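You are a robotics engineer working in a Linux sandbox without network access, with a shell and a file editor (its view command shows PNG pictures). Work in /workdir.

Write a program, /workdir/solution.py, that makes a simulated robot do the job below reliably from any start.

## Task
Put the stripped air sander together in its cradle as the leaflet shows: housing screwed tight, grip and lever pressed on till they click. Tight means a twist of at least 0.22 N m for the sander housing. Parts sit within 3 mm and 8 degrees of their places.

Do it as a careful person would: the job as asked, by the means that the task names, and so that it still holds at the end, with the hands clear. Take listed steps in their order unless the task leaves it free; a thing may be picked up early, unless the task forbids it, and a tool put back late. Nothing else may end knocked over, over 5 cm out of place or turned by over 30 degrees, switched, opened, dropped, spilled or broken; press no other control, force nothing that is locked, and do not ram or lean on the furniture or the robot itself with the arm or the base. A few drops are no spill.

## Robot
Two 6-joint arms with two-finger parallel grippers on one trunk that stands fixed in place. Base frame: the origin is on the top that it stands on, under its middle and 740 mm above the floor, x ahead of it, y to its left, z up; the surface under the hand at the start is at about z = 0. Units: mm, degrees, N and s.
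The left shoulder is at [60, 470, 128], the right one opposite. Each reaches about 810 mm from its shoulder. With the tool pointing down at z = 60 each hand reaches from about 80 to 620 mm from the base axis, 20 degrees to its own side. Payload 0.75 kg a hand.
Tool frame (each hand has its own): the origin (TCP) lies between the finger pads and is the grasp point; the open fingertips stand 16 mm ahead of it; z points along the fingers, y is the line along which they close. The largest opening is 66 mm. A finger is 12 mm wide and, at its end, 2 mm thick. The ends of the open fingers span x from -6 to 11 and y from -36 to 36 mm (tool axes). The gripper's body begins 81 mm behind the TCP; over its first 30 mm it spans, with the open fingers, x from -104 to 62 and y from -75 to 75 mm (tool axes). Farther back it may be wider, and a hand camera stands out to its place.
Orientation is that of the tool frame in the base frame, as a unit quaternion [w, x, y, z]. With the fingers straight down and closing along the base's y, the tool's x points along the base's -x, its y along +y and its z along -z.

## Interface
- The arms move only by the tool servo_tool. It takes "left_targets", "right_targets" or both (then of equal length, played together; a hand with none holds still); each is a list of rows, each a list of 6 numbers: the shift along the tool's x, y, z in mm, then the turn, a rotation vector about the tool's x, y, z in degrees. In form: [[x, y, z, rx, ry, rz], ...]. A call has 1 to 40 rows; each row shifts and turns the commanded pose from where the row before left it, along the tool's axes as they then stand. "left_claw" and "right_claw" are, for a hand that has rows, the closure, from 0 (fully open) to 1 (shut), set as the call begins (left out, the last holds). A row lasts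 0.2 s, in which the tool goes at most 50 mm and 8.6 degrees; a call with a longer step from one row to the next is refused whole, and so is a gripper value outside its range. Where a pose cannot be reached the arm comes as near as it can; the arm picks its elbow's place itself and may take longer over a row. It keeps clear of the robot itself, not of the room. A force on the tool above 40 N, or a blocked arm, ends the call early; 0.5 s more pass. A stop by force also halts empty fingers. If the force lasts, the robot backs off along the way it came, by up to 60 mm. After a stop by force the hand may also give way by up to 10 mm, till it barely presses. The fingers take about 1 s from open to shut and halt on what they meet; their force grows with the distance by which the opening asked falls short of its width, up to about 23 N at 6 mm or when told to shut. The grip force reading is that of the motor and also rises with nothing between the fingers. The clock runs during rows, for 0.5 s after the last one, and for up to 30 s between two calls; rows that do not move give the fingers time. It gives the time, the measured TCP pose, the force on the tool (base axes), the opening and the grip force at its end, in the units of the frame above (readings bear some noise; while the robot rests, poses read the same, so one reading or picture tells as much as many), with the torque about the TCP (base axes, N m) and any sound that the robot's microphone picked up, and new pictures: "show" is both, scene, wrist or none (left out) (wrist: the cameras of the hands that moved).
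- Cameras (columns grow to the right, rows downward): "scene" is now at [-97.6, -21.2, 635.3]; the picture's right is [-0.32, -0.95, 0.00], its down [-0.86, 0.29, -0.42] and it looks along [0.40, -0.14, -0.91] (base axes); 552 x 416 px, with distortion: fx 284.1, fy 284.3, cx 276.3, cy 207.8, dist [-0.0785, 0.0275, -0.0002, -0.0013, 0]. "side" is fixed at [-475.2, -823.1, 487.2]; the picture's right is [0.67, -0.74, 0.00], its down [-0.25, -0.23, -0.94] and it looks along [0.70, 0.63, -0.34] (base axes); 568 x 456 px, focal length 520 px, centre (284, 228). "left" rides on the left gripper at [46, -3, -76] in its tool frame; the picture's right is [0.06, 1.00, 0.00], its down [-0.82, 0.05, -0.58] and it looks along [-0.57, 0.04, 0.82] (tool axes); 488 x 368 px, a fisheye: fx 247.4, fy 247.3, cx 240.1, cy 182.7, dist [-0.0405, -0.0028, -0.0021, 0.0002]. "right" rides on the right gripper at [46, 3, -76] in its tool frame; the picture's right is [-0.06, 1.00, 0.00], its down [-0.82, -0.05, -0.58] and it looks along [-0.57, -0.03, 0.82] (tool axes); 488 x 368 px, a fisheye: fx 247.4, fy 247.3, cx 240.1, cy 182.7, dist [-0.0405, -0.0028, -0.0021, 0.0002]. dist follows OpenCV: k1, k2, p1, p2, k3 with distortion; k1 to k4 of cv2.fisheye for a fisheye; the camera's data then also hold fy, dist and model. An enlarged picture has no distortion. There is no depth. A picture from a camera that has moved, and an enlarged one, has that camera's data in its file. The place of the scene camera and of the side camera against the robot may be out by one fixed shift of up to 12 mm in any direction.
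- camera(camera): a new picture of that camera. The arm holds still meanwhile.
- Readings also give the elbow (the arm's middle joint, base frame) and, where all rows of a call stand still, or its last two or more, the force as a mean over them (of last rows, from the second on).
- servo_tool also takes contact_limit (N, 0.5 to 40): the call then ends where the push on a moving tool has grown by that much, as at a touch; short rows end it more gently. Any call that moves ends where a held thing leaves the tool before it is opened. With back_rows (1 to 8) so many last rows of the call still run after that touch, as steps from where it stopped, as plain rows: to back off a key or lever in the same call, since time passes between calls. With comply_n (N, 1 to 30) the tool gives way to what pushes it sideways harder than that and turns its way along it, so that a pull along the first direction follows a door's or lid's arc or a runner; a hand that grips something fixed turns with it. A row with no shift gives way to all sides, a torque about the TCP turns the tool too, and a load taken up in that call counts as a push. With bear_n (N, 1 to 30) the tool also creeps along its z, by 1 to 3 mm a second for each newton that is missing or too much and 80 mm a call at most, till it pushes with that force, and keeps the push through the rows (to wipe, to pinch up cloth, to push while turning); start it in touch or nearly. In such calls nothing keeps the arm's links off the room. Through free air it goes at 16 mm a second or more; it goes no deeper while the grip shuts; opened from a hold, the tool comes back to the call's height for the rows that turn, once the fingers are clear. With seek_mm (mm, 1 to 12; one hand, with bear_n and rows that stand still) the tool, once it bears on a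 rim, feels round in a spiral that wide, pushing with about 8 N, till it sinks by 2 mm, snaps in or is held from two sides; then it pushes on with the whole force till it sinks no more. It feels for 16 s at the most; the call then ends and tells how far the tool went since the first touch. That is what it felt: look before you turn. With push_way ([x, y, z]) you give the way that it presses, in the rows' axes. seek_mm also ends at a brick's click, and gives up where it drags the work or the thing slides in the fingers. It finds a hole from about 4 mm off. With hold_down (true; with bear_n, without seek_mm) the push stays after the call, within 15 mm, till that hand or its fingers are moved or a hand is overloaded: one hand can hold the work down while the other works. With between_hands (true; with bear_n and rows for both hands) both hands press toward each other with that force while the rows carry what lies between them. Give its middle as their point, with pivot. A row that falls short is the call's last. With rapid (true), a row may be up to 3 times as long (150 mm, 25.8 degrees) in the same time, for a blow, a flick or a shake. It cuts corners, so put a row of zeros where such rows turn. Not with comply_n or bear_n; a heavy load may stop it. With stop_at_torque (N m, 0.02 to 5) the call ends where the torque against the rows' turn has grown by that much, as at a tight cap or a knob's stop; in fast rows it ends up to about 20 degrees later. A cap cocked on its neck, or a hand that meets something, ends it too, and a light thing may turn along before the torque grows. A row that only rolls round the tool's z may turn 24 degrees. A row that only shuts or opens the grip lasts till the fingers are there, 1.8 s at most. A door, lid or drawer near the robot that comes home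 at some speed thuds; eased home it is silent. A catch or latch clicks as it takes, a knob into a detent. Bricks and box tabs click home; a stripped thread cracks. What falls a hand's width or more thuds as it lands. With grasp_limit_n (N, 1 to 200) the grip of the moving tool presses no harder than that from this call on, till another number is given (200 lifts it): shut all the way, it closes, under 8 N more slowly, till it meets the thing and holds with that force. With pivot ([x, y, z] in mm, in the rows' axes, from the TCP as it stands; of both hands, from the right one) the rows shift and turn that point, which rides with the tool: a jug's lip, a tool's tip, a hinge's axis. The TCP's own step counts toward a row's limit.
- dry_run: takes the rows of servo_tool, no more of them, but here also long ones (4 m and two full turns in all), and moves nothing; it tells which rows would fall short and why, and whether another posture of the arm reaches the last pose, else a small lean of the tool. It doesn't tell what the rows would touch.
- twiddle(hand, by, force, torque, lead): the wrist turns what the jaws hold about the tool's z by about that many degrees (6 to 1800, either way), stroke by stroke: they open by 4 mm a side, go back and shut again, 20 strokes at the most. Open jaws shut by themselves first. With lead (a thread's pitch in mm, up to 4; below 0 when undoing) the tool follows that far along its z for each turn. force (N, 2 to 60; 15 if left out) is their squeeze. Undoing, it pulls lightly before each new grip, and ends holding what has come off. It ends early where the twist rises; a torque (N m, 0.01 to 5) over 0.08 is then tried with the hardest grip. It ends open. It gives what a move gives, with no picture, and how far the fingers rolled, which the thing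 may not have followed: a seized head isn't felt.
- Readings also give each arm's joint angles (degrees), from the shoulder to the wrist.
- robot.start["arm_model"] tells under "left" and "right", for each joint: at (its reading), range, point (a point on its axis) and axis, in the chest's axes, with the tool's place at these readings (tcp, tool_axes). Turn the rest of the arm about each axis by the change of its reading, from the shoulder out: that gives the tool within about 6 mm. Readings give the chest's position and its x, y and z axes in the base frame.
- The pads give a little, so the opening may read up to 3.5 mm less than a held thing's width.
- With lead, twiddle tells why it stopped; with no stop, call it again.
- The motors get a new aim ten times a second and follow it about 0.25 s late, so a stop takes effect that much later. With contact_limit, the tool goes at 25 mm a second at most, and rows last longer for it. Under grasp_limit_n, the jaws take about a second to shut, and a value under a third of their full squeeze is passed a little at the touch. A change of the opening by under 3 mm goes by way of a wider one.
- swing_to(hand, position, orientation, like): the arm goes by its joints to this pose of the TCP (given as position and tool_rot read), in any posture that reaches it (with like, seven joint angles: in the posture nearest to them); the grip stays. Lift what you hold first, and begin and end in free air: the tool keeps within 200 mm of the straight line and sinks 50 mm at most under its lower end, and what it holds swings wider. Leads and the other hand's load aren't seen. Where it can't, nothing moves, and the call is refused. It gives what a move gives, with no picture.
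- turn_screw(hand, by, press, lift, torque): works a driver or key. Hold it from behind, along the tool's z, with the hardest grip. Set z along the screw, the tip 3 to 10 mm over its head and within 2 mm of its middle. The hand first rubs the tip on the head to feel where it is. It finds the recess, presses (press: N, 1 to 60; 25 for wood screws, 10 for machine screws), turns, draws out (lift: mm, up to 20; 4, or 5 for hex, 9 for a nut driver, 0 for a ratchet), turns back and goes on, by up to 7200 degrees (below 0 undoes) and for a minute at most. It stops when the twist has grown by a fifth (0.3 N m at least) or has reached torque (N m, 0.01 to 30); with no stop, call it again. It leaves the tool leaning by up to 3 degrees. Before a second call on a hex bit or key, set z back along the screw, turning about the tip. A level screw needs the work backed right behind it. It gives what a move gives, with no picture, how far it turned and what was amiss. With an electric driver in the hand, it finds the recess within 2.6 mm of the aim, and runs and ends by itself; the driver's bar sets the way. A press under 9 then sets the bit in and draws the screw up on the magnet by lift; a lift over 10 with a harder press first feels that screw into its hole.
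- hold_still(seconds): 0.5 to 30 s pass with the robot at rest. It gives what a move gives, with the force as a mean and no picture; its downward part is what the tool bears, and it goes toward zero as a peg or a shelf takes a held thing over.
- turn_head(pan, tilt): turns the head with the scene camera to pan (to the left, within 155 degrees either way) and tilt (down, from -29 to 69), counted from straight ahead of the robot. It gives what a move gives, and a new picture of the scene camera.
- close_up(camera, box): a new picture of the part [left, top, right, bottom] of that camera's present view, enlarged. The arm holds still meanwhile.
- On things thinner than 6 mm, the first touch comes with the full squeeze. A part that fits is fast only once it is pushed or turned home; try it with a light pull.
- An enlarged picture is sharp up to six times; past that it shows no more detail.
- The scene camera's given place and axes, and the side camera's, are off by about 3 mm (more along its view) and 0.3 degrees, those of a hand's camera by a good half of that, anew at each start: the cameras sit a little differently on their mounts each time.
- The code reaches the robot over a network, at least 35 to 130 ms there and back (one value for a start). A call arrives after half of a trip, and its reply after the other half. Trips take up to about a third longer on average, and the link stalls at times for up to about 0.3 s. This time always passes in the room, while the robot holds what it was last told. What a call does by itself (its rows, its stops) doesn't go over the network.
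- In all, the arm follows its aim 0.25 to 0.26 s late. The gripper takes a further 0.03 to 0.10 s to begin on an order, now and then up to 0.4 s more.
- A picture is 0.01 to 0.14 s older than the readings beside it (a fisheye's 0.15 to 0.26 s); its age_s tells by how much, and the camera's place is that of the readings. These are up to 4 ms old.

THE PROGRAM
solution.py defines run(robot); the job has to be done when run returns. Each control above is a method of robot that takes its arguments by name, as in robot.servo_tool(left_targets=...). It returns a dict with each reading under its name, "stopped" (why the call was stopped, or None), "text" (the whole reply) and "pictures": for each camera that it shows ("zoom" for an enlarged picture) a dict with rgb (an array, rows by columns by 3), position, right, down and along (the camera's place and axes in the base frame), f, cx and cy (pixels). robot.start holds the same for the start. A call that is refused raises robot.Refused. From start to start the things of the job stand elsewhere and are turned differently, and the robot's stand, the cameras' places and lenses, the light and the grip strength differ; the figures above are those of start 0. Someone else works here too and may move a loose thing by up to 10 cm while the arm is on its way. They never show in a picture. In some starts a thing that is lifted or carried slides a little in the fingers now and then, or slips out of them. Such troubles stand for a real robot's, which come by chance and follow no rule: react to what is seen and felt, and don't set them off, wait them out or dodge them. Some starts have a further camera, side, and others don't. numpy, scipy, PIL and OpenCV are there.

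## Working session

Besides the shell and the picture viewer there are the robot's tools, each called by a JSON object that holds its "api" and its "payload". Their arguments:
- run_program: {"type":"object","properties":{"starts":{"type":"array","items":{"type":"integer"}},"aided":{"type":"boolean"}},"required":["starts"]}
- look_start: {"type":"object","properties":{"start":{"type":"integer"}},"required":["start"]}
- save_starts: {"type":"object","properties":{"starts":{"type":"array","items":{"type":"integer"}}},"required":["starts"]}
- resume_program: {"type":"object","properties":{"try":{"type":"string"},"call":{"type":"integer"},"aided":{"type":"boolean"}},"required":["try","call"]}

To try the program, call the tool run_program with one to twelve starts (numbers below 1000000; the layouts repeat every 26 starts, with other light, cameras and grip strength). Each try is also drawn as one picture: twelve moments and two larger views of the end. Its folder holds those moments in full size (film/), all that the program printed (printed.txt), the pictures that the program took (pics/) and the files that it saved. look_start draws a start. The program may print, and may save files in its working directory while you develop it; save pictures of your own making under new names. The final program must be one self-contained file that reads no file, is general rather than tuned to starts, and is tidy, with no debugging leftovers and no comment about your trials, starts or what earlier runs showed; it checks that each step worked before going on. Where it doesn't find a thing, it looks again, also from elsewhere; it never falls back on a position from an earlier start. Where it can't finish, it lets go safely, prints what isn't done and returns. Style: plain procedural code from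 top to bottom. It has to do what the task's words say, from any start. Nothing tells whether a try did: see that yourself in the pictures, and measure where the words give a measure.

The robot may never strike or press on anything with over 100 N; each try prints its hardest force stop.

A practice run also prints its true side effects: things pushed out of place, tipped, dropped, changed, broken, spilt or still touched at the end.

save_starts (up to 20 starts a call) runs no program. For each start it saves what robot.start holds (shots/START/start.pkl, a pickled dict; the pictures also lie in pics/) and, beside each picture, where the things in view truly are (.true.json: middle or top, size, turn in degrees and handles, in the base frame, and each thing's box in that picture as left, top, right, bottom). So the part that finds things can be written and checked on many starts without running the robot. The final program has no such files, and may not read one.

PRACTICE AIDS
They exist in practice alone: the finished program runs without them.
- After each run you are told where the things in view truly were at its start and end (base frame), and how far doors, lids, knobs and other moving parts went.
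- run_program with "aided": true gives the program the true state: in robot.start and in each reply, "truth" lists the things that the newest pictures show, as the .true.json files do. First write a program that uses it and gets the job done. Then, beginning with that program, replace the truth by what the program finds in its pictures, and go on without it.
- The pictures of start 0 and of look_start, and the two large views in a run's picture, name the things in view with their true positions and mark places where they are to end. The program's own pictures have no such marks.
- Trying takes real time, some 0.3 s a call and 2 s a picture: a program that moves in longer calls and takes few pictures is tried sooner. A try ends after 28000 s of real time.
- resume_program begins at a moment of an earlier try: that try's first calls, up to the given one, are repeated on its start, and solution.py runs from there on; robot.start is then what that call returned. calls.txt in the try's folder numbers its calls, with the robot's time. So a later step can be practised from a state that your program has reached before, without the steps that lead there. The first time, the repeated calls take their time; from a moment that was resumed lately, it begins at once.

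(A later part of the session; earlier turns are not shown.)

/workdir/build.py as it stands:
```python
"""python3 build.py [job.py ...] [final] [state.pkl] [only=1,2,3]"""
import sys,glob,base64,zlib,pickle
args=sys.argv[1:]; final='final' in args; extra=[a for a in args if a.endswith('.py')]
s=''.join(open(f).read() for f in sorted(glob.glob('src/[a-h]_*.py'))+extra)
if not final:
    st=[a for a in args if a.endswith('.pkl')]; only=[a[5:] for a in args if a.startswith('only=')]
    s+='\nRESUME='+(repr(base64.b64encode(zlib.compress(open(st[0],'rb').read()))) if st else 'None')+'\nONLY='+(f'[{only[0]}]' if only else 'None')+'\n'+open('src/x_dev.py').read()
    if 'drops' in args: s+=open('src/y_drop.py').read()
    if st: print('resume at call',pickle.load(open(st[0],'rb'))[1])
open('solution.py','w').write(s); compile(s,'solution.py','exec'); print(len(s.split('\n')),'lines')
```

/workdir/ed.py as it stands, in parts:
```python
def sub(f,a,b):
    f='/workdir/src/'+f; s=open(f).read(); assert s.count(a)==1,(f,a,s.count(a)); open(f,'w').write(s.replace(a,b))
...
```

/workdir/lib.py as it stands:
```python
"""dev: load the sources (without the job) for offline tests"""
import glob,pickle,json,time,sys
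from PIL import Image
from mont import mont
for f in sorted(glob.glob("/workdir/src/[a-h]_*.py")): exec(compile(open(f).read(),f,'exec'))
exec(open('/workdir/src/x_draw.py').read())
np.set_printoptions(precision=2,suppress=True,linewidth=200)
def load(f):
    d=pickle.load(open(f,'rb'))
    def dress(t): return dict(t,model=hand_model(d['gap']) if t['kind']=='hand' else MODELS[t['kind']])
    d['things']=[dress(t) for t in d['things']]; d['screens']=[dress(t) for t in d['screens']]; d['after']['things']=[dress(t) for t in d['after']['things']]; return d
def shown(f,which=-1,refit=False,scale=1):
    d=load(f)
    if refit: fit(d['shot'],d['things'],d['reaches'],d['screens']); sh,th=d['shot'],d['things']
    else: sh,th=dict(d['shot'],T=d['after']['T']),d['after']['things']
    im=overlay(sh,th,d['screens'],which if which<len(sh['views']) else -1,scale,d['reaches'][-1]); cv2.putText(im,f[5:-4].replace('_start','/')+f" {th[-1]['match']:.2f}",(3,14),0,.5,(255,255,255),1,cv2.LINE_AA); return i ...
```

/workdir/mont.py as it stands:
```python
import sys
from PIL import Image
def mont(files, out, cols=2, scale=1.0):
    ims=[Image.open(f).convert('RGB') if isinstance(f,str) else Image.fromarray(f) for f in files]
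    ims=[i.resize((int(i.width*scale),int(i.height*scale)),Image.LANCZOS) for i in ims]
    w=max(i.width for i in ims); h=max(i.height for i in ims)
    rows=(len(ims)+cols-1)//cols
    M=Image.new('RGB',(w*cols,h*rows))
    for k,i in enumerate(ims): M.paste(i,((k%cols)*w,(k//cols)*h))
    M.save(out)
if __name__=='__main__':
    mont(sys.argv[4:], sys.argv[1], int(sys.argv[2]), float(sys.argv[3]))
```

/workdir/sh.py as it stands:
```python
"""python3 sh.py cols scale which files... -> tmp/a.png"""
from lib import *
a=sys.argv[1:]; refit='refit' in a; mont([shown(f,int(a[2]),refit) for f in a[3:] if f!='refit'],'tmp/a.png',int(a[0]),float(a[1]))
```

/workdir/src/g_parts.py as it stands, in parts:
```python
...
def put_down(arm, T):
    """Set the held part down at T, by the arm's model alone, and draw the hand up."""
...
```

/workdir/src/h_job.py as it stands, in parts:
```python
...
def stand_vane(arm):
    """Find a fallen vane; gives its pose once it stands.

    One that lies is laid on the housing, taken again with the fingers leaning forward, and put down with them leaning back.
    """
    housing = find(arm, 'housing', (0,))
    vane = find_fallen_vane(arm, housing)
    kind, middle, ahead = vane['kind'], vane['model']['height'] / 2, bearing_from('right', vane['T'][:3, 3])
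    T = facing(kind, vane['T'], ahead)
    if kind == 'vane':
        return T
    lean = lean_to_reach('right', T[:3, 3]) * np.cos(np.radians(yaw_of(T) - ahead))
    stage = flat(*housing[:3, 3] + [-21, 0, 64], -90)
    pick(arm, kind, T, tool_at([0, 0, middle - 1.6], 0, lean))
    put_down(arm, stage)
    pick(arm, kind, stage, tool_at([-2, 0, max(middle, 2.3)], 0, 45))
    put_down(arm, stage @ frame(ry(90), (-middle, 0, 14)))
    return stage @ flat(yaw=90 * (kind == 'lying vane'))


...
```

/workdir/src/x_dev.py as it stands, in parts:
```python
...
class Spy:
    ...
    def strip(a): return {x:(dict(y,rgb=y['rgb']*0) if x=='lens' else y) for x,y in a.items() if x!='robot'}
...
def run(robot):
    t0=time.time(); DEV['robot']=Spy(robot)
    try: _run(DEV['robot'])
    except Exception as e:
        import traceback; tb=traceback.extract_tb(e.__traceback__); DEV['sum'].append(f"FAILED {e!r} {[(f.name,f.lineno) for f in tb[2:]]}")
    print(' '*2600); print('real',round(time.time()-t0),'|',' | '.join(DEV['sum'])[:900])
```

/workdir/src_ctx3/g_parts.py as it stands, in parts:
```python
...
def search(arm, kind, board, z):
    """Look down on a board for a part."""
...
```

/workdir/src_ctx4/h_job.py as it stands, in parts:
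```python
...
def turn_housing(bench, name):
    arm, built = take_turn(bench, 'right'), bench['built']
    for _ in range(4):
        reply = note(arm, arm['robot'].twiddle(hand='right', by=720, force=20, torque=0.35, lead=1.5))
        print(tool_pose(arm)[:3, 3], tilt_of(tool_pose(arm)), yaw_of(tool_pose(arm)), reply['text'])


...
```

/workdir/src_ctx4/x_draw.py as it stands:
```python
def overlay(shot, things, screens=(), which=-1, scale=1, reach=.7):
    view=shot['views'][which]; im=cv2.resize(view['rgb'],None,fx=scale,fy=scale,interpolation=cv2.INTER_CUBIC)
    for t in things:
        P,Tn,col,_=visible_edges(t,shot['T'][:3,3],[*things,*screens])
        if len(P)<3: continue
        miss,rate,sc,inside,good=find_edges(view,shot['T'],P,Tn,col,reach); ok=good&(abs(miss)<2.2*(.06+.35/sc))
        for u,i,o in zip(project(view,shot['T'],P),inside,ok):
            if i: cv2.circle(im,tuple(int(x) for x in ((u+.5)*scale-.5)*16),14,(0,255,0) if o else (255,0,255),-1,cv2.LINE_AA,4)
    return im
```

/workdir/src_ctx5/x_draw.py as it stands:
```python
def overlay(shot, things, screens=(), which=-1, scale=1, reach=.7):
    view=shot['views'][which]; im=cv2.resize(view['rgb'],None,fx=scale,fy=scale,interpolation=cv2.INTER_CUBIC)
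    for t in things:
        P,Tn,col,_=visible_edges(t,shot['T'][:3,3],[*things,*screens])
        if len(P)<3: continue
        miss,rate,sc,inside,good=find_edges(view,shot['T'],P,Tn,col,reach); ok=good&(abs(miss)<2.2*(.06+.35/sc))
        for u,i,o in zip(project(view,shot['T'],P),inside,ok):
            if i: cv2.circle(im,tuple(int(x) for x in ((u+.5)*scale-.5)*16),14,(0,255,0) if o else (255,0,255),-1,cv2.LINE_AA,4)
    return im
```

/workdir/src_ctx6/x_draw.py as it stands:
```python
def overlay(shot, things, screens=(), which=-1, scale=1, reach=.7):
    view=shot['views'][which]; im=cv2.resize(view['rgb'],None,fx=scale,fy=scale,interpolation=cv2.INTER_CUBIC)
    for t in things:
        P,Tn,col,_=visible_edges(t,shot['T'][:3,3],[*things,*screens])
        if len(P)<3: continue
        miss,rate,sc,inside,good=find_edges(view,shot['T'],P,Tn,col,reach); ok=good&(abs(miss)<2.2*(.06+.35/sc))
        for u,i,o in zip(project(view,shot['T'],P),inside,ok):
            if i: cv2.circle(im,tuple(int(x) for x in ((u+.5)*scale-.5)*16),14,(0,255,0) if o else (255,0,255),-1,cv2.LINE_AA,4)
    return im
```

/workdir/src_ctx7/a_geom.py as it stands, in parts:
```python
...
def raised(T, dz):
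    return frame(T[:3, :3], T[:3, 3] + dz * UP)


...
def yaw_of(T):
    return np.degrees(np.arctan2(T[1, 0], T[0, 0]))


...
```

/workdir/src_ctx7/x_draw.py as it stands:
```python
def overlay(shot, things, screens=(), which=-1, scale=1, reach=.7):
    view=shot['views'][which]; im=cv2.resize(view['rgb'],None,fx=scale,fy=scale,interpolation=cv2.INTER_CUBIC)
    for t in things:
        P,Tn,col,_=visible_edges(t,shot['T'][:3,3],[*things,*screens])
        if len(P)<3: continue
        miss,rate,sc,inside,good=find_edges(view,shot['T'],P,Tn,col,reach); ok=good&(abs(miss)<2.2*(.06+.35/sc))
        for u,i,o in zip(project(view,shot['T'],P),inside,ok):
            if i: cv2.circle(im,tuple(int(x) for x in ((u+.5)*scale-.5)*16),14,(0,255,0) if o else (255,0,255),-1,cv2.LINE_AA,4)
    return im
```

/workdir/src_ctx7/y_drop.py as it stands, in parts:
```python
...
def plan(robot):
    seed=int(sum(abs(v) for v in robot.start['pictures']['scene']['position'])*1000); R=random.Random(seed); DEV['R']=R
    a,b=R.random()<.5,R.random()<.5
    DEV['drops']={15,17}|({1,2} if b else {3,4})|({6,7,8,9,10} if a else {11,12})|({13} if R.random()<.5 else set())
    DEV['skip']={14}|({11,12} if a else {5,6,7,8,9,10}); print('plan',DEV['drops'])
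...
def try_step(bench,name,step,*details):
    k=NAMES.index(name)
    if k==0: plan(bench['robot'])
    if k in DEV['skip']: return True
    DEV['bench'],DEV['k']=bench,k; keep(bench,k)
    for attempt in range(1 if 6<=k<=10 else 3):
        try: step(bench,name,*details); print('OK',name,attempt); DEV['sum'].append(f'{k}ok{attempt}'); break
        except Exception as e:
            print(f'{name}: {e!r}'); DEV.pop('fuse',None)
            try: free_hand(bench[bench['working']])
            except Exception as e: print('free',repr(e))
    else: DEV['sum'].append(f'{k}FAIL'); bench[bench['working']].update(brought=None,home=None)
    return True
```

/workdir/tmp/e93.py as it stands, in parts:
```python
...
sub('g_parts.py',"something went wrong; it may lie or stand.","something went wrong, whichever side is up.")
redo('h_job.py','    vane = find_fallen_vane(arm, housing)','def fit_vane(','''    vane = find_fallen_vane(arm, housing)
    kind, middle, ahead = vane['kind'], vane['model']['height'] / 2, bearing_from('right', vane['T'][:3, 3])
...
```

{"api": "run_program", "payload": {"starts": [79,82,83,85,86], "aided": true}}

```text
start 79: the program ran to its end; ended at 421 s after 305 calls; force stops 0; side effects: none; picture: runs/041_start79/film.png
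truly, at the start (base frame, mm): ball bearing middle [279.0, 75.0, 22.0], turned -77.0 degrees; ball bearing middle [262.0, 153.0, 22.0], turned -77.0 degrees; bronze end plate middle [244.0, 231.0, 23.0], turned -47.0 degrees; motor cylinder middle [340.0, 170.0, 29.0], turned -52.0 degrees; slotted rotor middle [357.0, 92.0, 29.0], turned -67.0 degrees; bronze end plate middle [322.0, 248.0, 23.0], turned -117.0 degrees; rotor vane middle [89.0, -231.0, 21.0], turned -86.0 degrees; rotor vane middle [91.0, -263.0, 21.0], turned -86.0 degrees; rotor vane middle [93.0, -295.0, 21.0], turned -86.0 degrees; rotor vane middle [96.0, -327.0, 21.0], turned -86.0 degrees; rotor vane middle [98.0, -359.0, 21.0], turned -86.0 degrees; sander housing middle [359.0, -322.0, 32.0], turned -59.0 degrees; palm grip middle [304.0, -483.0, 24.0], turned -88.0 degrees; paddle lever middle [236.0, -484.0, 36.0], turned -88.0 degrees; lever rest middle [274.0, -484.0, 28.0], turned -88.0 degrees; motor parts board middle [301.0, 161.0, 9.0], turned -77.0 degrees
truly, at the end (base frame, mm): ball bearing middle [279.0, 75.0, 22.0], turned -77.0 degrees; ball bearing middle [262.0, 153.0, 22.0], turned -77.0 degrees; bronze end plate middle [244.0, 231.0, 23.0], turned -47.0 degrees; motor cylinder middle [340.0, 170.0, 29.0], turned -52.0 degrees; slotted rotor middle [357.0, 92.0, 29.0], turned -67.0 degrees; bronze end plate middle [322.0, 248.0, 23.0], turned -117.0 degrees; rotor vane middle [253.0, -679.0, 2.0], turned 151.0 degrees; rotor vane middle [254.0, -677.0, 14.0], turned 180.0 degrees; rotor vane middle [90.0, -262.0, 21.0], turned -85.0 degrees; rotor vane middle [93.0, -294.0, 21.0], turned -85.0 degrees; rotor vane middle [95.0, -326.0, 21.0], turned -85.0 degrees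; sander housing middle [361.0, -322.0, 32.0], turned -57.0 degrees; palm grip middle [304.0, -483.0, 24.0], turned -88.0 degrees; paddle lever middle [236.0, -484.0, 36.0], turned -88.0 degrees; lever rest middle [274.0, -484.0, 28.0], turned -88.0 degrees; leaflet middle [593.0, -389.0, 133.0], turned -104.0 degrees
                                                                                                                                                                                                                                                                                                                                                                                                                                                                                                                                                                                                                                                                                                                                                                                                                                                                                                                                                                                                                                                                                                                                                                                                                                                                                                                                                                                                                                                                                                                                                                                                                                                                                                                                                                                                                                                                                                                                                                                                                                                                                                                                                                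                                                                                                                                                                                                                                                                                                                                                                  
real 739 | save a c104: the lying vane is no longer where it was

start 82: the program ran to its end; ended at 490 s after 341 calls; force stops 0; side effects: none; picture: runs/041_start82/film.png
truly, at the start (base frame, mm): ball bearing middle [284.0, 137.0, 22.0], turned -80.0 degrees; ball bearing middle [270.0, 216.0, 22.0], turned -80.0 degrees; bronze end plate middle [256.0, 295.0, 23.0], turned -50.0 degrees; motor cylinder middle [349.0, 230.0, 29.0], turned -55.0 degrees; slotted rotor middle [363.0, 151.0, 29.0], turned -70.0 degrees; bronze end plate middle [335.0, 309.0, 23.0], turned -120.0 degrees; rotor vane middle [178.0, -194.0, 21.0], turned -96.0 degrees; rotor vane middle [175.0, -226.0, 21.0], turned -96.0 degrees; rotor vane middle [171.0, -258.0, 21.0], turned -96.0 degrees; rotor vane middle [168.0, -290.0, 21.0], turned -96.0 degrees; rotor vane middle [165.0, -321.0, 21.0], turned -96.0 degrees; sander housing middle [313.0, -280.0, 32.0], turned -84.0 degrees; palm grip middle [280.0, -482.0, 24.0], turned -125.0 degrees; paddle lever middle [224.0, -443.0, 36.0], turned -125.0 degrees; sander foot middle [270.0, -38.0, 47.0], turned -90.0 degrees; leaflet middle [513.0, -427.0, 133.0], turned -98.0 degrees
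truly, at the end (base frame, mm): ball bearing middle [284.0, 137.0, 22.0], turned -80.0 degrees; ball bearing middle [270.0, 216.0, 22.0], turned -80.0 degrees; bronze end plate middle [256.0, 295.0, 23.0], turned -50.0 degrees; motor cylinder middle [349.0, 230.0, 29.0], turned -55.0 degrees; slotted rotor middle [363.0, 151.0, 29.0], turned -70.0 degrees; bronze end plate middle [335.0, 309.0, 23.0], turned -120.0 degrees; rotor vane middle [257.0, -683.0, 4.0], turned -146.0 degrees; rotor vane middle [228.0, -684.0, 4.0], turned 4.0 degrees; rotor vane middle [171.0, -259.0, 21.0], turned -96.0 degrees; rotor vane middle [168.0, -291.0, 21.0], turned -96.0 degrees; rotor vane middle [164.0, -322.0, 21.0], turned -96.0 degrees; sander housing middle [321.0, -294.0, 32.0], turned -92.0 degrees; palm grip middle [280.0, -482.0, 24.0], turned -125.0 degrees; paddle lever middle [224.0, -443.0, 36.0], turned -125.0 degrees; lever rest middle [255.0, -465.0, 28.0], turned -125.0 degrees; leaflet middle [513.0, -427.0, 133.0], turned -98.0 degrees
                                                                                                                                                                                                                                                                                                                                                                                                                                                                                                                                                                                                                                                                                                                                                                                                                                                                                                                                                                                                                                                                                                                                                                                                                                                                                                                                                                                        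                                                                                                                                                                                                                                                                                                                                                                                                                                                                                                                                                                                                                                                                                                                                                                                                                                                                                                                                                                                                                                                                                   
real 827 | save a c86: the lying vane is no longer where it was | save a c137: the lying vane is no longer where it was

start 83: the program ran to its end; ended at 195 s after 150 calls; force stops 0; side effects: none; picture: runs/041_start83/film.png
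truly, at the start (base frame, mm): ball bearing middle [236.0, 114.0, 22.0], turned -110.0 degrees; ball bearing middle [264.0, 189.0, 22.0], turned -110.0 degrees; bronze end plate middle [292.0, 264.0, 23.0], turned -80.0 degrees; motor cylinder middle [339.0, 161.0, 29.0], turned -85.0 degrees; slotted rotor middle [311.0, 86.0, 29.0], turned -100.0 degrees; bronze end plate middle [367.0, 236.0, 23.0], turned -150.0 degrees; rotor vane middle [271.0, -219.0, 21.0], turned -110.0 degrees; rotor vane middle [260.0, -249.0, 21.0], turned -110.0 degrees; rotor vane middle [249.0, -279.0, 21.0], turned -110.0 degrees; rotor vane middle [239.0, -309.0, 21.0], turned -110.0 degrees; rotor vane middle [228.0, -339.0, 21.0], turned -110.0 degrees; sander housing middle [361.0, -199.0, 32.0], turned -75.0 degrees; palm grip middle [296.0, -464.0, 24.0], turned -94.0 degrees; paddle lever middle [228.0, -459.0, 36.0], turned -94.0 degrees; leaflet middle [528.0, -495.0, 133.0], turned -89.0 degrees; lever rest middle [266.0, -462.0, 28.0], turned -94.0 degrees
truly, at the end (base frame, mm): ball bearing middle [236.0, 114.0, 22.0], turned -110.0 degrees; ball bearing middle [264.0, 189.0, 22.0], turned -110.0 degrees; bronze end plate middle [292.0, 264.0, 23.0], turned -80.0 degrees; motor cylinder middle [339.0, 161.0, 29.0], turned -85.0 degrees; slotted rotor middle [311.0, 86.0, 29.0], turned -100.0 degrees; bronze end plate middle [367.0, 236.0, 23.0], turned -150.0 degrees; rotor vane middle [246.0, -165.0, 23.0], turned -89.0 degrees; rotor vane middle [260.0, -250.0, 21.0], turned -110.0 degrees; rotor vane middle [249.0, -280.0, 21.0], turned -110.0 degrees; rotor vane middle [238.0, -310.0, 21.0], turned -110.0 degrees; rotor vane middle [227.0, -340.0, 21.0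], turned -110.0 degrees; sander housing middle [361.0, -199.0, 32.0], turned -75.0 degrees; palm grip middle [296.0, -464.0, 24.0], turned -94.0 degrees; paddle lever middle [228.0, -459.0, 36.0], turned -94.0 degrees; lever rest middle [266.0, -462.0, 28.0], turned -94.0 degrees; leaflet middle [528.0, -495.0, 133.0], turned -89.0 degrees
                                                                                                                                                                                                                                                                                                                                                                                                                                                                                                                                                                                                                                                                                                                                                                                                                                                                                                                                                                                                                                                                                                                                                                                                                                                                                                                                                                                                                                                                                                                                                                                                                                                                                                                                                                                                                                                                                                                                                                                                                                                                                                                                         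                                                                                                                                                                                                                                                                                   
real 406 | save a c91: cannot get the fingers round the vane | save a c118: cannot get the fingers round the vane | save a c145: cannot get the fingers round the vane

start 85: the program ran to its end; ended at 286 s after 201 calls; force stops 0; side effects: none; picture: runs/041_start85/film.png
truly, at the start (base frame, mm): ball bearing middle [270.0, 148.0, 22.0], turned -91.0 degrees; ball bearing middle [271.0, 228.0, 22.0], turned -91.0 degrees; bronze end plate middle [273.0, 308.0, 23.0], turned -61.0 degrees; motor cylinder middle [351.0, 226.0, 29.0], turned -66.0 degrees; slotted rotor middle [350.0, 146.0, 29.0], turned -81.0 degrees; bronze end plate middle [353.0, 306.0, 23.0], turned -131.0 degrees; rotor vane middle [126.0, -152.0, 21.0], turned -67.0 degrees; rotor vane middle [138.0, -181.0, 21.0], turned -67.0 degrees; rotor vane middle [150.0, -211.0, 21.0], turned -67.0 degrees; rotor vane middle [162.0, -241.0, 21.0], turned -67.0 degrees; sander housing middle [345.0, -280.0, 32.0], turned -73.0 degrees; palm grip middle [322.0, -436.0, 24.0], turned -65.0 degrees; paddle lever middle [260.0, -464.0, 36.0], turned -65.0 degrees; sander foot middle [270.0, -38.0, 47.0], turned -90.0 degrees; lever rest middle [295.0, -449.0, 28.0], turned -65.0 degrees; motor parts board middle [311.0, 227.0, 9.0], turned -91.0 degrees
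truly, at the end (base frame, mm): ball bearing middle [270.0, 148.0, 22.0], turned -91.0 degrees; ball bearing middle [271.0, 228.0, 22.0], turned -91.0 degrees; bronze end plate middle [273.0, 308.0, 23.0], turned -61.0 degrees; motor cylinder middle [351.0, 226.0, 29.0], turned -66.0 degrees; slotted rotor middle [350.0, 146.0, 29.0], turned -81.0 degrees; bronze end plate middle [353.0, 306.0, 23.0], turned -131.0 degrees; rotor vane middle [264.0, -684.0, 4.0], turned -109.0 degrees; rotor vane middle [248.0, -685.0, 11.0], turned 180.0 degrees; rotor vane middle [137.0, -184.0, 21.0], turned -66.0 degrees; rotor vane middle [150.0, -213.0, 21.0], turned -67.0 degrees; rotor vane middle [162.0, -242.0, 21.0], turned -67.0 degrees; sander housing middle [347.0, -278.0, 32.0], turned -67.0 degrees; palm grip middle [322.0, -436.0, 24.0], turned -65.0 degrees; paddle lever middle [260.0, -464.0, 36.0], turned -65.0 degrees; lever rest middle [295.0, -449.0, 28.0], turned -65.0 degrees; motor parts board middle [311.0, 227.0, 9.0], turned -91.0 degrees
                                                                                                                                                                                                                                                                                                                                                                                                                                                                                                                                                                                                                                                                                                                                                                                                                                                                                                                                                                                                                                                                                                                                                                                                                                                                                                                                                                                 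                                                                                                                                                                                                                                                                                                                                                                                                                                                                                                                                                                                                                                                                                                                                                                                                                                                                                                                                                                                                                                                                                                                                                                                                      
real 534 |

start 86: the program ran to its end; ended at 205 s after 154 calls; force stops 0; side effects: none; picture: runs/041_start86/film.png
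truly, at the start (base frame, mm): ball bearing middle [134.0, 99.0, 22.0], turned -76.0 degrees; ball bearing middle [115.0, 177.0, 22.0], turned -76.0 degrees; bronze end plate middle [96.0, 255.0, 23.0], turned -46.0 degrees; motor cylinder middle [193.0, 196.0, 29.0], turned -51.0 degrees; slotted rotor middle [212.0, 118.0, 29.0], turned -66.0 degrees; bronze end plate middle [174.0, 273.0, 23.0], turned -116.0 degrees; rotor vane middle [107.0, -172.0, 21.0], turned -101.0 degrees; rotor vane middle [101.0, -204.0, 21.0], turned -101.0 degrees; rotor vane middle [94.0, -235.0, 21.0], turned -101.0 degrees; rotor vane middle [88.0, -266.0, 21.0], turned -101.0 degrees; rotor vane middle [82.0, -298.0, 21.0], turned -101.0 degrees; sander housing middle [357.0, -234.0, 32.0], turned -92.0 degrees; palm grip middle [341.0, -493.0, 24.0], turned -78.0 degrees; paddle lever middle [275.0, -506.0, 36.0], turned -78.0 degrees; lever rest middle [312.0, -499.0, 28.0], turned -78.0 degrees; leaflet middle [546.0, -435.0, 133.0], turned -88.0 degrees
truly, at the end (base frame, mm): ball bearing middle [134.0, 99.0, 22.0], turned -76.0 degrees; ball bearing middle [115.0, 177.0, 22.0], turned -76.0 degrees; bronze end plate middle [96.0, 255.0, 23.0], turned -46.0 degrees; motor cylinder middle [193.0, 196.0, 29.0], turned -51.0 degrees; slotted rotor middle [212.0, 118.0, 29.0], turned -66.0 degrees; bronze end plate middle [174.0, 273.0, 23.0], turned -116.0 degrees; rotor vane middle [133.0, -135.0, 4.0], turned 29.0 degrees; rotor vane middle [102.0, -205.0, 21.0], turned -102.0 degrees; rotor vane middle [95.0, -236.0, 21.0], turned -102.0 degrees; rotor vane middle [88.0, -267.0, 21.0], turned -102.0 degrees; rotor vane middle [82.0, -299.0, 21.0], turned -102.0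 degrees; sander housing middle [357.0, -234.0, 32.0], turned -92.0 degrees; palm grip middle [341.0, -493.0, 24.0], turned -78.0 degrees; paddle lever middle [275.0, -506.0, 36.0], turned -78.0 degrees; lever rest middle [312.0, -499.0, 28.0], turned -78.0 degrees; leaflet middle [546.0, -435.0, 133.0], turned -88.0 degrees
                                                                                                                                                                                                                                                                                                                                                                                                                                                                                                                                                                                                                                                                                                                                                                                                                                                                                                                                                                                                                                                                                                                                                                                                                                                                                                                                                                                                                                                                                                                                                                                                                                                                                                                                                                                                                                                                                                                                                                                                                                                                                                                                                         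                                                                                                                                                                                                                                                        
real 408 | save a c93: the fingers have missed the vane | save a c122: cannot get the fingers round the vane on edge | save a c149: cannot get the fingers round the vane on edge
```

```bash
cd /workdir; for s in 79 82 83 85 86; do echo "=========== $s"; grep -v "^ *$" runs/041_start$s/printed.txt | grep "DROPPED\|TRUTH\|SAVED\|^save\|stopped\|short" | sed 's/believed.*q \[/q [/' | cut -c1-130 | head -18; done
```

```text
=========== 79
TRUTH before release ([91.0, -261.0, 21.0], 0, -85.0) q [ 83.  -6. 140.   1.  54. -14.]
TRUTH after release ([90.0, -261.0, 21.0], 0, -85.0) q [ 83. -15. 133.   2.  71. -14.]
DROPPED [([174.0, -152.0, 2.0], 90, -86.0)]
save a: the lying vane is no longer where it was
TRUTH before release ([322.0, -297.0, 66.0], 90, -180.0) q [ 31.  -2. 122.   4.  60. 118.]
TRUTH after release ([322.0, -297.0, 66.0], 90, 180.0) q [ 31.  -7. 115.   4.  72. 118.]
TRUTH before release ([322.0, -295.0, 76.0], 1, -179.0) q [  2.  -4. 136.  58.  60.  55.]
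TRUTH after release ([321.0, -295.0, 75.0], 0, -179.0) q [  2. -11. 130.  53.  69.  67.]
TRUTH final ([321.0, -298.0, 130.0], 2, -178.0) q [ 27.   3. 103.  10.  88.  22.]
SAVED
DROPPED [([224.0, -151.0, 14.0], 90, -45.0)]
TRUTH before release ([323.0, -296.0, 65.0], 90, -180.0) q [ 31.  -2. 121.   4.  60. 118.]
TRUTH after release ([322.0, -296.0, 66.0], 90, -180.0) q [ 31.  -7. 115.   4.  72. 118.]
TRUTH before release ([324.0, -294.0, 75.0], 1, 179.0) q [  2.  -3. 136.  59.  60.  54.]
TRUTH after release ([322.0, -295.0, 75.0], 0, 179.0) q [  2. -11. 130.  53.  68.  67.]
TRUTH final ([322.0, -296.0, 129.0], 0, 178.0) q [ 27.   3. 103.  10.  88.  25.]
SAVED
=========== 82
DROPPED [([210.0, -198.0, 2.0], 90, -58.0)]
save a: the lying vane is no longer where it was
TRUTH before release ([289.0, -251.0, 65.0], 90, -180.0) q [ 42.  -1. 121.   1.  61. 136.]
TRUTH after release ([216.0, -285.0, 2.0], 90, 88.0) q [ 42.  -6. 115.   1.  72. 136.]
save a: the lying vane is no longer where it was
TRUTH before release ([300.0, -265.0, 66.0], 89, 0.0) q [ 39.  -1. 121.   2.  61. 132.]
TRUTH after release ([300.0, -265.0, 66.0], 90, 1.0) q [ 39.  -6. 114.   2.  73. 132.]
TRUTH before release ([302.0, -264.0, 75.0], 1, 0.0) q [ 11.  -6. 139.  60.  54.  64.]
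TRUTH after release ([302.0, -264.0, 75.0], 0, 0.0) q [ 10. -15. 134.  52.  62.  79.]
TRUTH final ([301.0, -267.0, 131.0], 1, 0.0) q [ 33.   3. 103.   9.  87.  35.]
SAVED
DROPPED [([100.0, -34.0, 4.0], 90, -53.0)]
TRUTH before release ([301.0, -264.0, 70.0], 90, 4.0) q [ 39.  -1. 121.   1.  61. 133.]
TRUTH after release ([300.0, -265.0, 68.0], 90, 87.0) q [ 39.  -6. 114.   1.  73. 132.]
TRUTH before release ([300.0, -266.0, 77.0], 1, 90.0) q [ 11.  -7. 140.  60.  54.  64.]
TRUTH after release ([299.0, -266.0, 75.0], 0, 90.0) q [ 11. -15. 134.  52.  63.  78.]
TRUTH final ([298.0, -267.0, 129.0], 0, 89.0) q [ 30. -13. 121.  15.  65. 120.]
SAVED
=========== 83
DROPPED [([246.0, -165.0, 23.0], 0, -89.0)]
save a: cannot get the fingers round the vane
save a: cannot get the fingers round the vane
save a: cannot get the fingers round the vane
=========== 85
DROPPED [([140.0, -97.0, 2.0], 90, 24.0)]
TRUTH before release ([315.0, -254.0, 65.0], 90, 180.0) q [ 41.   2. 117.  -3.  61. 133.]
TRUTH after release ([313.0, -255.0, 66.0], 90, -180.0) q [ 41.  -2. 110.  -3.  73. 133.]
TRUTH before release ([318.0, -254.0, 75.0], 178, -178.0) q [ 15.  -4. 136.  57.  52.  66.]
TRUTH after release ([317.0, -254.0, 75.0], 180, -178.0) q [ 15. -12. 131.  49.  60.  80.]
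TRUTH final ([317.0, -256.0, 131.0], 178, -179.0) q [35.  7. 98.  6. 88. 34.]
SAVED
DROPPED [([212.0, -91.0, 23.0], 0, -85.0)]
TRUTH final ([213.0, -91.0, 78.0], 1, -86.0) q [ 72.  24.  82.  -8.  88. -20.]
SAVED
=========== 86
DROPPED [([133.0, -135.0, 4.0], 90, 29.0)]
save a: the fingers have missed the vane
TRUTH before release ([133.0, -135.0, 4.0], 90, 29.0) q [ 82.  15. 110.  -7.  67. -36.]
TRUTH after release ([133.0, -135.0, 4.0], 90, 29.0) q [ 82.   5.  97.  -6.  90. -40.]
save a: cannot get the fingers round the vane on edge
save a: cannot get the fingers round the vane on edge
```

```bash
cd /workdir && grep -B1 "no longer" runs/041_start{79,82}/printed.txt runs/040_start84/printed.txt | cut -c1-150; python3 sh.py 4 .8 -1 $(for p in 041_start79 041_start82 040_start84; do grep -B1 "no longer" runs/$p/printed.txt | grep -o "f[0-9]*_[a-z]*" | sed "s#^#runs/$p/#;s#\$#.pkl#"; done)
```

```text
runs/041_start79/printed.txt-   [f039_lyingvane c104]  lying vane m0.00/105 [0. 0. 0. 0. 0. 0.]
runs/041_start79/printed.txt:save a: the lying vane is no longer where it was
--
runs/041_start79/printed.txt-                                                                                                                         
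runs/041_start79/printed.txt:real 739 | save a c104: the lying vane is no longer where it was
--
runs/041_start82/printed.txt-   [f038_lyingvane c86]  lying vane m0.00/84 [0. 0. 0. 0. 0. 0.]
runs/041_start82/printed.txt:save a: the lying vane is no longer where it was
--
runs/041_start82/printed.txt-   [f059_lyingvane c137]  lying vane m0.00/105 [0. 0. 0. 0. 0. 0.]
runs/041_start82/printed.txt:save a: the lying vane is no longer where it was
--
runs/041_start82/printed.txt-                                                                                                                         
runs/041_start82/printed.txt:real 827 | save a c86: the lying vane is no longer where it was | save a c137: the lying vane is no longer where it was
--
runs/040_start84/printed.txt-   [f032_lyingvane c85]  lying vane m0.00/105 [0. 0. 0. 0. 0. 0.]
runs/040_start84/printed.txt:save a: the lying vane is no longer where it was
--
runs/040_start84/printed.txt-                                                                                                                         
runs/040_start84/printed.txt:real 595 | save a c85: the lying vane is no longer where it was | save c c275: cannot get the fingers round the lying van
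```

View /workdir/tmp/a.png

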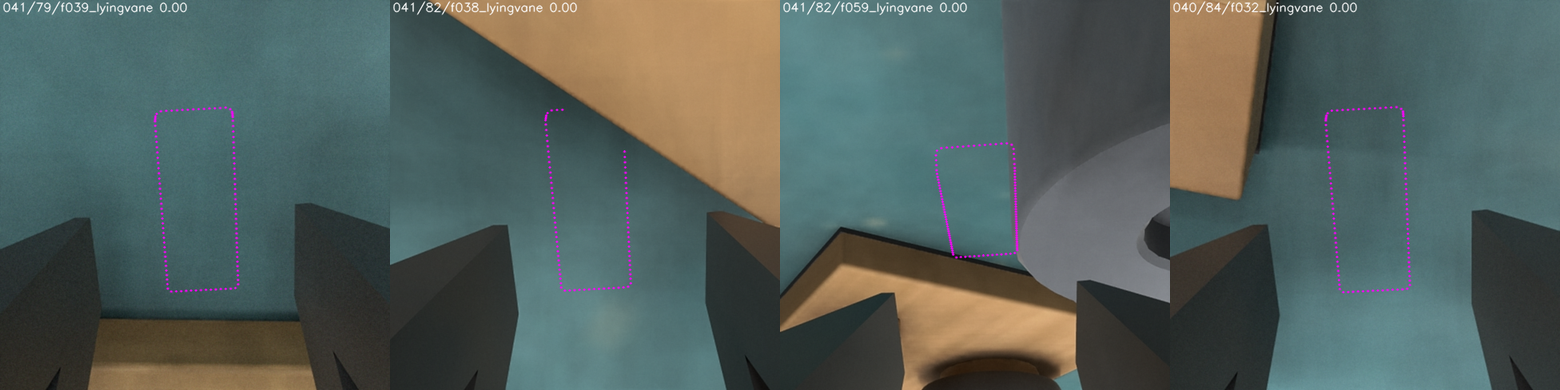

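```bash
cd /workdir && python3 - <<'E'
from lib import *
import re
for p in ('041_start79','041_start82','040_start84'):
    print(p)
    for l in open(f'runs/{p}/printed.txt'):
        if l.startswith(('DROPPED','save','SAVED')): print('  ',l.strip()[:100])
        m=re.search(r'\[(f\d+_\w+) (c\d+)\].* m(\d\.\d+)',l)
        if m and (('lying' in m[1] and float(m[3])>.9) or 'housing' in m[1]):
            d=load(f'runs/{p}/{m[1]}.pkl'); T=d['after']['things'][0]['T']; print('    ',m[1],m[2],m[3],T[:3,3],round(yaw_of(T)))
        if l.startswith('SAVED'): break
E
```

```text
041_start79
   DROPPED [([174.0, -152.0, 2.0], 90, -86.0)]
     f020_housing c98 0.78 [ 344.51 -302.15   -0.21] -58
     f027_lyingvane c101 0.96 [ 175.85 -155.45   -0.06] 4
     f028_lyingvane c101 0.97 [ 175.85 -155.46   -0.06] 5
   save a: the lying vane is no longer where it was
     f040_housing c121 0.78 [ 344.7  -301.84   -0.12] -58
     f047_lyingvane c124 0.98 [ 154.78 -232.93   -0.09] 4
     f048_lyingvane c124 0.98 [ 154.78 -232.93   -0.09] 4
     f059_lyingvane c127 1.00 [ 153.59 -232.92    0.19] 4
     f060_lyingvane c154 1.00 [ 322.36 -300.45   63.34] -90
   SAVED
041_start82
   DROPPED [([210.0, -198.0, 2.0], 90, -58.0)]
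     f019_housing c80 0.75 [ 307.87 -250.2    -0.27] -84
     f026_lyingvane c83 0.93 [ 207.42 -198.85   -0.04] 31
     f027_lyingvane c83 0.93 [ 207.42 -198.84   -0.04] 31
     f028_lyingvane c83 0.93 [ 207.41 -198.84   -0.04] 31
   save a: the lying vane is no longer where it was
     f039_housing c103 0.74 [ 308.05 -249.94   -0.37] -84
     f058_lyingvane c109 1.00 [ 281.95 -214.6     0.52] 35
   save a: the lying vane is no longer where it was
     f060_housing c154 0.83 [ 320.18 -263.11   -0.21] -92
     f067_lyingvane c157 0.98 [ 213.84 -282.98   -0.02] -2
     f068_lyingvane c157 0.96 [ 213.84 -282.98   -0.02] -2
     f072_lyingvane c157 0.98 [ 213.83 -282.98   -0.02] 178
     f079_lyingvane c160 1.00 [ 214.03 -284.83   -0.03] -2
     f080_lyingvane c187 1.00 [ 298.63 -261.75   64.56] -89
   SAVED
040_start84
   DROPPED [([137.0, -132.0, 2.0], 90, -77.0)]
     f019_housing c79 0.80 [ 318.68 -239.4    -0.3 ] -90
     f020_lyingvane c82 0.97 [ 131.95 -131.61   -0.04] 13
     f021_lyingvane c82 0.97 [ 131.94 -131.61   -0.04] 13
   save a: the lying vane is no longer where it was
     f033_housing c102 0.79 [ 318.52 -239.61   -0.33] -90
     f034_lyingvane c105 0.95 [119.5  -76.    -0.07] 12
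     f035_lyingvane c105 0.96 [119.49 -76.01  -0.07] 13
     f039_lyingvane c105 0.93 [119.5  -76.02  -0.06] -169
     f046_lyingvane c108 1.00 [118.97 -76.06   0.2 ] 13
     f047_lyingvane c134 1.00 [ 295.11 -240.17   63.39] -89
   SAVED
```

```bash
cd /workdir && grep -H "no longer" runs/0[0-3]*/printed.txt | grep -v "^.*real " | cut -c1-110 | grep -v "039_" | head -20; sed -n '/f058_lyingvane/,/save a/p' runs/041_start82/printed.txt | cut -c1-220
```

```text
runs/034_start11/printed.txt:vane 4: the vane is no longer where it was
runs/034_start11/printed.txt:vane 4: the vane is no longer where it was
runs/034_start11/printed.txt:vane 4: the vane is no longer where it was
runs/034_start11/printed.txt:vane 4: the vane is no longer where it was
runs/034_start6/printed.txt:lever: the lever is no longer where it was
runs/034_start6/printed.txt:lever: the lever is no longer where it was
runs/037_start54/printed.txt:grip: Mishap('the grip is no longer where it was')
runs/037_start55/printed.txt:grip: Mishap('the grip is no longer where it was')
runs/037_start55/printed.txt:lever: Mishap('the lever is no longer where it was')
runs/037_start58/printed.txt:vane 4: Mishap('the vane is no longer where it was')
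runs/037_start58/printed.txt:vane 5: Mishap('the vane is no longer where it was')
runs/037_start62/printed.txt:vane 4: Mishap('the vane is no longer where it was')
runs/037_start62/printed.txt:vane 5: Mishap('the vane is no longer where it was')
   [f058_lyingvane c109]  lying vane m1.00/105 [-0.02  1.45  0.56  0.    0.    1.88]
   settle c113 True [0.7 1.  3.2] [ 1.2 -0.8  2.2] [-1.  -1.1 -0. ] [0.2 0.7 0.8] [ 0.  -0.2  0.2]
   lower to 0.5 c116 True [-0.2  0.5  6.4] [0.1 0.5 0.9] [ 0.   0.4 -0.1] [ 0.  -0.1  0.2] F [0.1, 0.4, 7.2]
   take_hold c118 7.4
   settle c123 True [1.2 0.6 4. ] [-0.2 -0.9  1.1] [ 0.  -0.2  1. ] [ 0.1 -0.2  0.3]
   lower to 62.6 c129 False [0.  0.3 8.4] [0.5 0.5 5.2] [0.6 0.4 1.5] [0.7 0.5 1.4] [0.8 0.5 1.5] [0.8 0.5 1.3] [ 0.2 -0.3  0.3] F [-3.6, -2.5, 17.7]
TRUTH before release ([289.0, -251.0, 65.0], 90, -180.0) believed (array([ 287.82, -249.4 ,   65.55]), np.float64(0.4)) q [ 42.  -1. 121.   1.  61. 136.]
TRUTH after release ([216.0, -285.0, 2.0], 90, 88.0) believed None q [ 42.  -6. 115.   1.  72. 136.]
   [f059_lyingvane c137]  lying vane m0.00/105 [0. 0. 0. 0. 0. 0.]
save a: the lying vane is no longer where it was
```

```bash
cd /workdir && cat > tmp/e94.py <<'E'
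from ed import *
sub('h_job.py',"    put_down(arm, stage)\n","    put_down(arm, raised(stage, 2.5))\n")
sub('y_drop.py',"({6,7,8,9,10} if a else {11,12})","({R.randint(6,10)} if a else {11,12})")
sub('y_drop.py',"range(1 if 6<=k<=10 else 3)","range(4)")
sub('y_drop.py',"DEV['sum'].append(f'{k}ok{attempt}'); break","DEV['sum'].append(f'{k}ok{attempt}'*bool(attempt)); bench[bench['working']].update(home=None,snapped=False); break")
E
PYTHONPATH=. python3 tmp/e94.py; sed -i "s/' | '.join(DEV\['sum'\])/' | '.join(filter(None,DEV['sum']))/" src/x_dev.py; python3 build.py drops; rm -rf src_ctx9; cp -r src src_ctx9
```

```text
1609 lines
```

{"api": "run_program", "payload": {"starts": [104,105,106,107,108,109,110,111,112,113,114,115], "aided": true}}

```text
start 104: the program ran to its end; ended at 2720 s after 955 calls; force stops 1, the hardest at 57 N; side effects: none; picture: runs/042_start104/film.png
truly, at the start (base frame, mm): ball bearing middle [185.0, 88.0, 22.0], turned -105.0 degrees; ball bearing middle [205.0, 165.0, 22.0], turned -105.0 degrees; bronze end plate middle [226.0, 242.0, 23.0], turned -75.0 degrees; motor cylinder middle [283.0, 145.0, 29.0], turned -80.0 degrees; slotted rotor middle [262.0, 67.0, 29.0], turned -95.0 degrees; bronze end plate middle [303.0, 222.0, 23.0], turned -145.0 degrees; rotor vane middle [94.0, -171.0, 21.0], turned -122.0 degrees; rotor vane middle [77.0, -198.0, 21.0], turned -122.0 degrees; rotor vane middle [60.0, -225.0, 21.0], turned -122.0 degrees; rotor vane middle [43.0, -252.0, 21.0], turned -122.0 degrees; rotor vane middle [26.0, -279.0, 21.0], turned -122.0 degrees; sander housing middle [336.0, -309.0, 32.0], turned -68.0 degrees; palm grip middle [340.0, -458.0, 24.0], turned -84.0 degrees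; paddle lever middle [272.0, -464.0, 36.0], turned -84.0 degrees; lever rest middle [310.0, -461.0, 28.0], turned -84.0 degrees; leaflet middle [550.0, -410.0, 133.0], turned -100.0 degrees
truly, at the end (base frame, mm): ball bearing middle [219.0, -100.0, 88.0], turned -102.0 degrees; ball bearing middle [219.0, -100.0, 48.0], turned -116.0 degrees; bronze end plate middle [219.0, -100.0, 53.0], turned -91.0 degrees; motor cylinder middle [220.0, -100.0, 68.0], turned -94.0 degrees; slotted rotor middle [220.0, -100.0, 68.0], turned -104.0 degrees; bronze end plate middle [219.0, -100.0, 84.0], turned -88.0 degrees; rotor vane middle [94.0, -171.0, 21.0], turned -122.0 degrees; rotor vane middle [77.0, -198.0, 21.0], turned -122.0 degrees; rotor vane middle [60.0, -225.0, 21.0], turned -122.0 degrees; rotor vane middle [43.0, -252.0, 21.0], turned -122.0 degrees; sander housing middle [215.0, -128.0, 77.0], turned -98.0 degrees; palm grip middle [245.0, -232.0, 9.0], turned -9.0 degrees; paddle lever middle [184.0, -468.0, 18.0], turned -59.0 degrees; lever rest middle [308.0, -461.0, 28.0], turned -84.0 degrees; leaflet middle [550.0, -410.0, 133.0], turned -100.0 degrees; motor parts board middle [244.0, 155.0, 9.0], turned -105.0 degrees
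                                                                                                                                                                                                                                                                                                                                                                                                                                                                                                                                                                                                                                                                                                                                                                                                                                                                                                                                                                                                                                                                                                                                                                                                                                                                                                                                                                                                                                                                                                                                                                                                                                                                                                                                                                                                                                                                                                                                                                                                                                                                                                                                                                                                                                                                                                                                                                                                                                                                                                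                                 
real 6846 | 3ok1 | 4ok1 | 11ok2 | 12ok1 | 13ok1 | 15FAIL | 17FAIL

start 105: the program ran to its end; ended at 2842 s after 1053 calls; force stops 0; side effects: none; picture: runs/042_start105/film.png
truly, at the start (base frame, mm): ball bearing middle [279.0, 74.0, 22.0], turned -77.0 degrees; ball bearing middle [262.0, 152.0, 22.0], turned -77.0 degrees; bronze end plate middle [244.0, 230.0, 23.0], turned -47.0 degrees; motor cylinder middle [340.0, 170.0, 29.0], turned -52.0 degrees; slotted rotor middle [357.0, 92.0, 29.0], turned -67.0 degrees; bronze end plate middle [322.0, 248.0, 23.0], turned -117.0 degrees; rotor vane middle [89.0, -231.0, 21.0], turned -86.0 degrees; rotor vane middle [91.0, -263.0, 21.0], turned -86.0 degrees; rotor vane middle [93.0, -295.0, 21.0], turned -86.0 degrees; rotor vane middle [96.0, -327.0, 21.0], turned -86.0 degrees; sander housing middle [358.0, -322.0, 32.0], turned -59.0 degrees; palm grip middle [304.0, -483.0, 24.0], turned -88.0 degrees; paddle lever middle [236.0, -484.0, 36.0], turned -88.0 degrees; sander foot middle [270.0, -88.0, 47.0], turned -90.0 degrees; motor parts board middle [301.0, 161.0, 9.0], turned -77.0 degrees; leaflet middle [593.0, -390.0, 133.0], turned -104.0 degrees
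truly, at the end (base frame, mm): ball bearing middle [279.0, 74.0, 22.0], turned -77.0 degrees; ball bearing middle [269.0, -99.0, 48.0], turned -99.0 degrees; bronze end plate middle [248.0, 133.0, 20.0], turned -60.0 degrees; motor cylinder middle [269.0, -100.0, 59.0], turned -90.0 degrees; slotted rotor middle [269.0, -100.0, 63.0], turned -92.0 degrees; bronze end plate middle [322.0, 248.0, 23.0], turned -117.0 degrees; rotor vane middle [84.0, -198.0, 21.0], turned -86.0 degrees; rotor vane middle [87.0, -230.0, 21.0], turned -86.0 degrees; rotor vane middle [89.0, -262.0, 21.0], turned -86.0 degrees; rotor vane middle [92.0, -294.0, 21.0], turned -86.0 degrees; rotor vane middle [94.0, -326.0, 21.0], turned -86.0 degrees; sander housing middle [289.0, -342.0, 24.0], turned -12.0 degrees; palm grip middle [304.0, -483.0, 24.0], turned -88.0 degrees; paddle lever middle [236.0, -484.0, 36.0], turned -88.0 degrees; lever rest middle [274.0, -484.0, 28.0], turned -88.0 degrees; leaflet middle [593.0, -390.0, 133.0], turned -104.0 degrees
                                                                                                                                                                                                                                                                                                                                                                                                                                                                                                                                                                                                                                                                                                                                                                                                                                                                                                                                                                                                                                                                                                                                                                                                                                                                                                                                                                                           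                                                                                                                                                                                                                                                                                                                                                                                                                                                                                                                                                                                                                                                                                                                                                                                                                                                                                                                                                                                                                                                                                           
real 7325 | 1ok1 | 2FAIL | 3FAIL | 4FAIL | 6FAIL | 7FAIL | 8FAIL | 9FAIL | 10FAIL | 13FAIL | 15FAIL | 17FAIL

start 106: the program ran to its end; ended at 3593 s after 1312 calls; force stops 0; side effects: none; picture: runs/042_start106/film.png
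truly, at the start (base frame, mm): ball bearing middle [243.0, 101.0, 22.0], turned -101.0 degrees; ball bearing middle [258.0, 180.0, 22.0], turned -101.0 degrees; bronze end plate middle [273.0, 258.0, 23.0], turned -71.0 degrees; motor cylinder middle [337.0, 165.0, 29.0], turned -76.0 degrees; slotted rotor middle [322.0, 86.0, 29.0], turned -91.0 degrees; bronze end plate middle [352.0, 243.0, 23.0], turned -141.0 degrees; rotor vane middle [210.0, -234.0, 21.0], turned -99.0 degrees; rotor vane middle [205.0, -266.0, 21.0], turned -99.0 degrees; rotor vane middle [201.0, -298.0, 21.0], turned -99.0 degrees; rotor vane middle [196.0, -329.0, 21.0], turned -99.0 degrees; rotor vane middle [191.0, -361.0, 21.0], turned -99.0 degrees; sander housing middle [397.0, -249.0, 32.0], turned -112.0 degrees; palm grip middle [404.0, -448.0, 24.0], turned -78.0 degrees; paddle lever middle [338.0, -461.0, 36.0], turned -78.0 degrees; sander foot middle [270.0, -88.0, 47.0], turned -90.0 degrees; motor parts board middle [297.0, 172.0, 9.0], turned -101.0 degrees
truly, at the end (base frame, mm): ball bearing middle [244.0, 102.0, 24.0], turned -100.0 degrees; ball bearing middle [270.0, -99.0, 48.0], turned -115.0 degrees; bronze end plate middle [271.0, 126.0, 23.0], turned -78.0 degrees; motor cylinder middle [269.0, -99.0, 59.0], turned -90.0 degrees; slotted rotor middle [269.0, -100.0, 63.0], turned -91.0 degrees; bronze end plate middle [270.0, -99.0, 78.0], turned -91.0 degrees; rotor vane middle [210.0, -234.0, 21.0], turned -99.0 degrees; rotor vane middle [205.0, -266.0, 21.0], turned -99.0 degrees; rotor vane middle [201.0, -298.0, 21.0], turned -99.0 degrees; rotor vane middle [196.0, -329.0, 21.0], turned -99.0 degrees; rotor vane middle [191.0, -361.0, 21.0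], turned -99.0 degrees; sander housing middle [268.0, -128.0, 77.0], turned -93.0 degrees; palm grip middle [270.0, -100.0, 112.0], turned -54.0 degrees; paddle lever middle [269.0, -120.0, 105.0], turned -93.0 degrees; lever rest middle [372.0, -455.0, 28.0], turned -79.0 degrees; leaflet middle [583.0, -495.0, 133.0], turned -83.0 degrees
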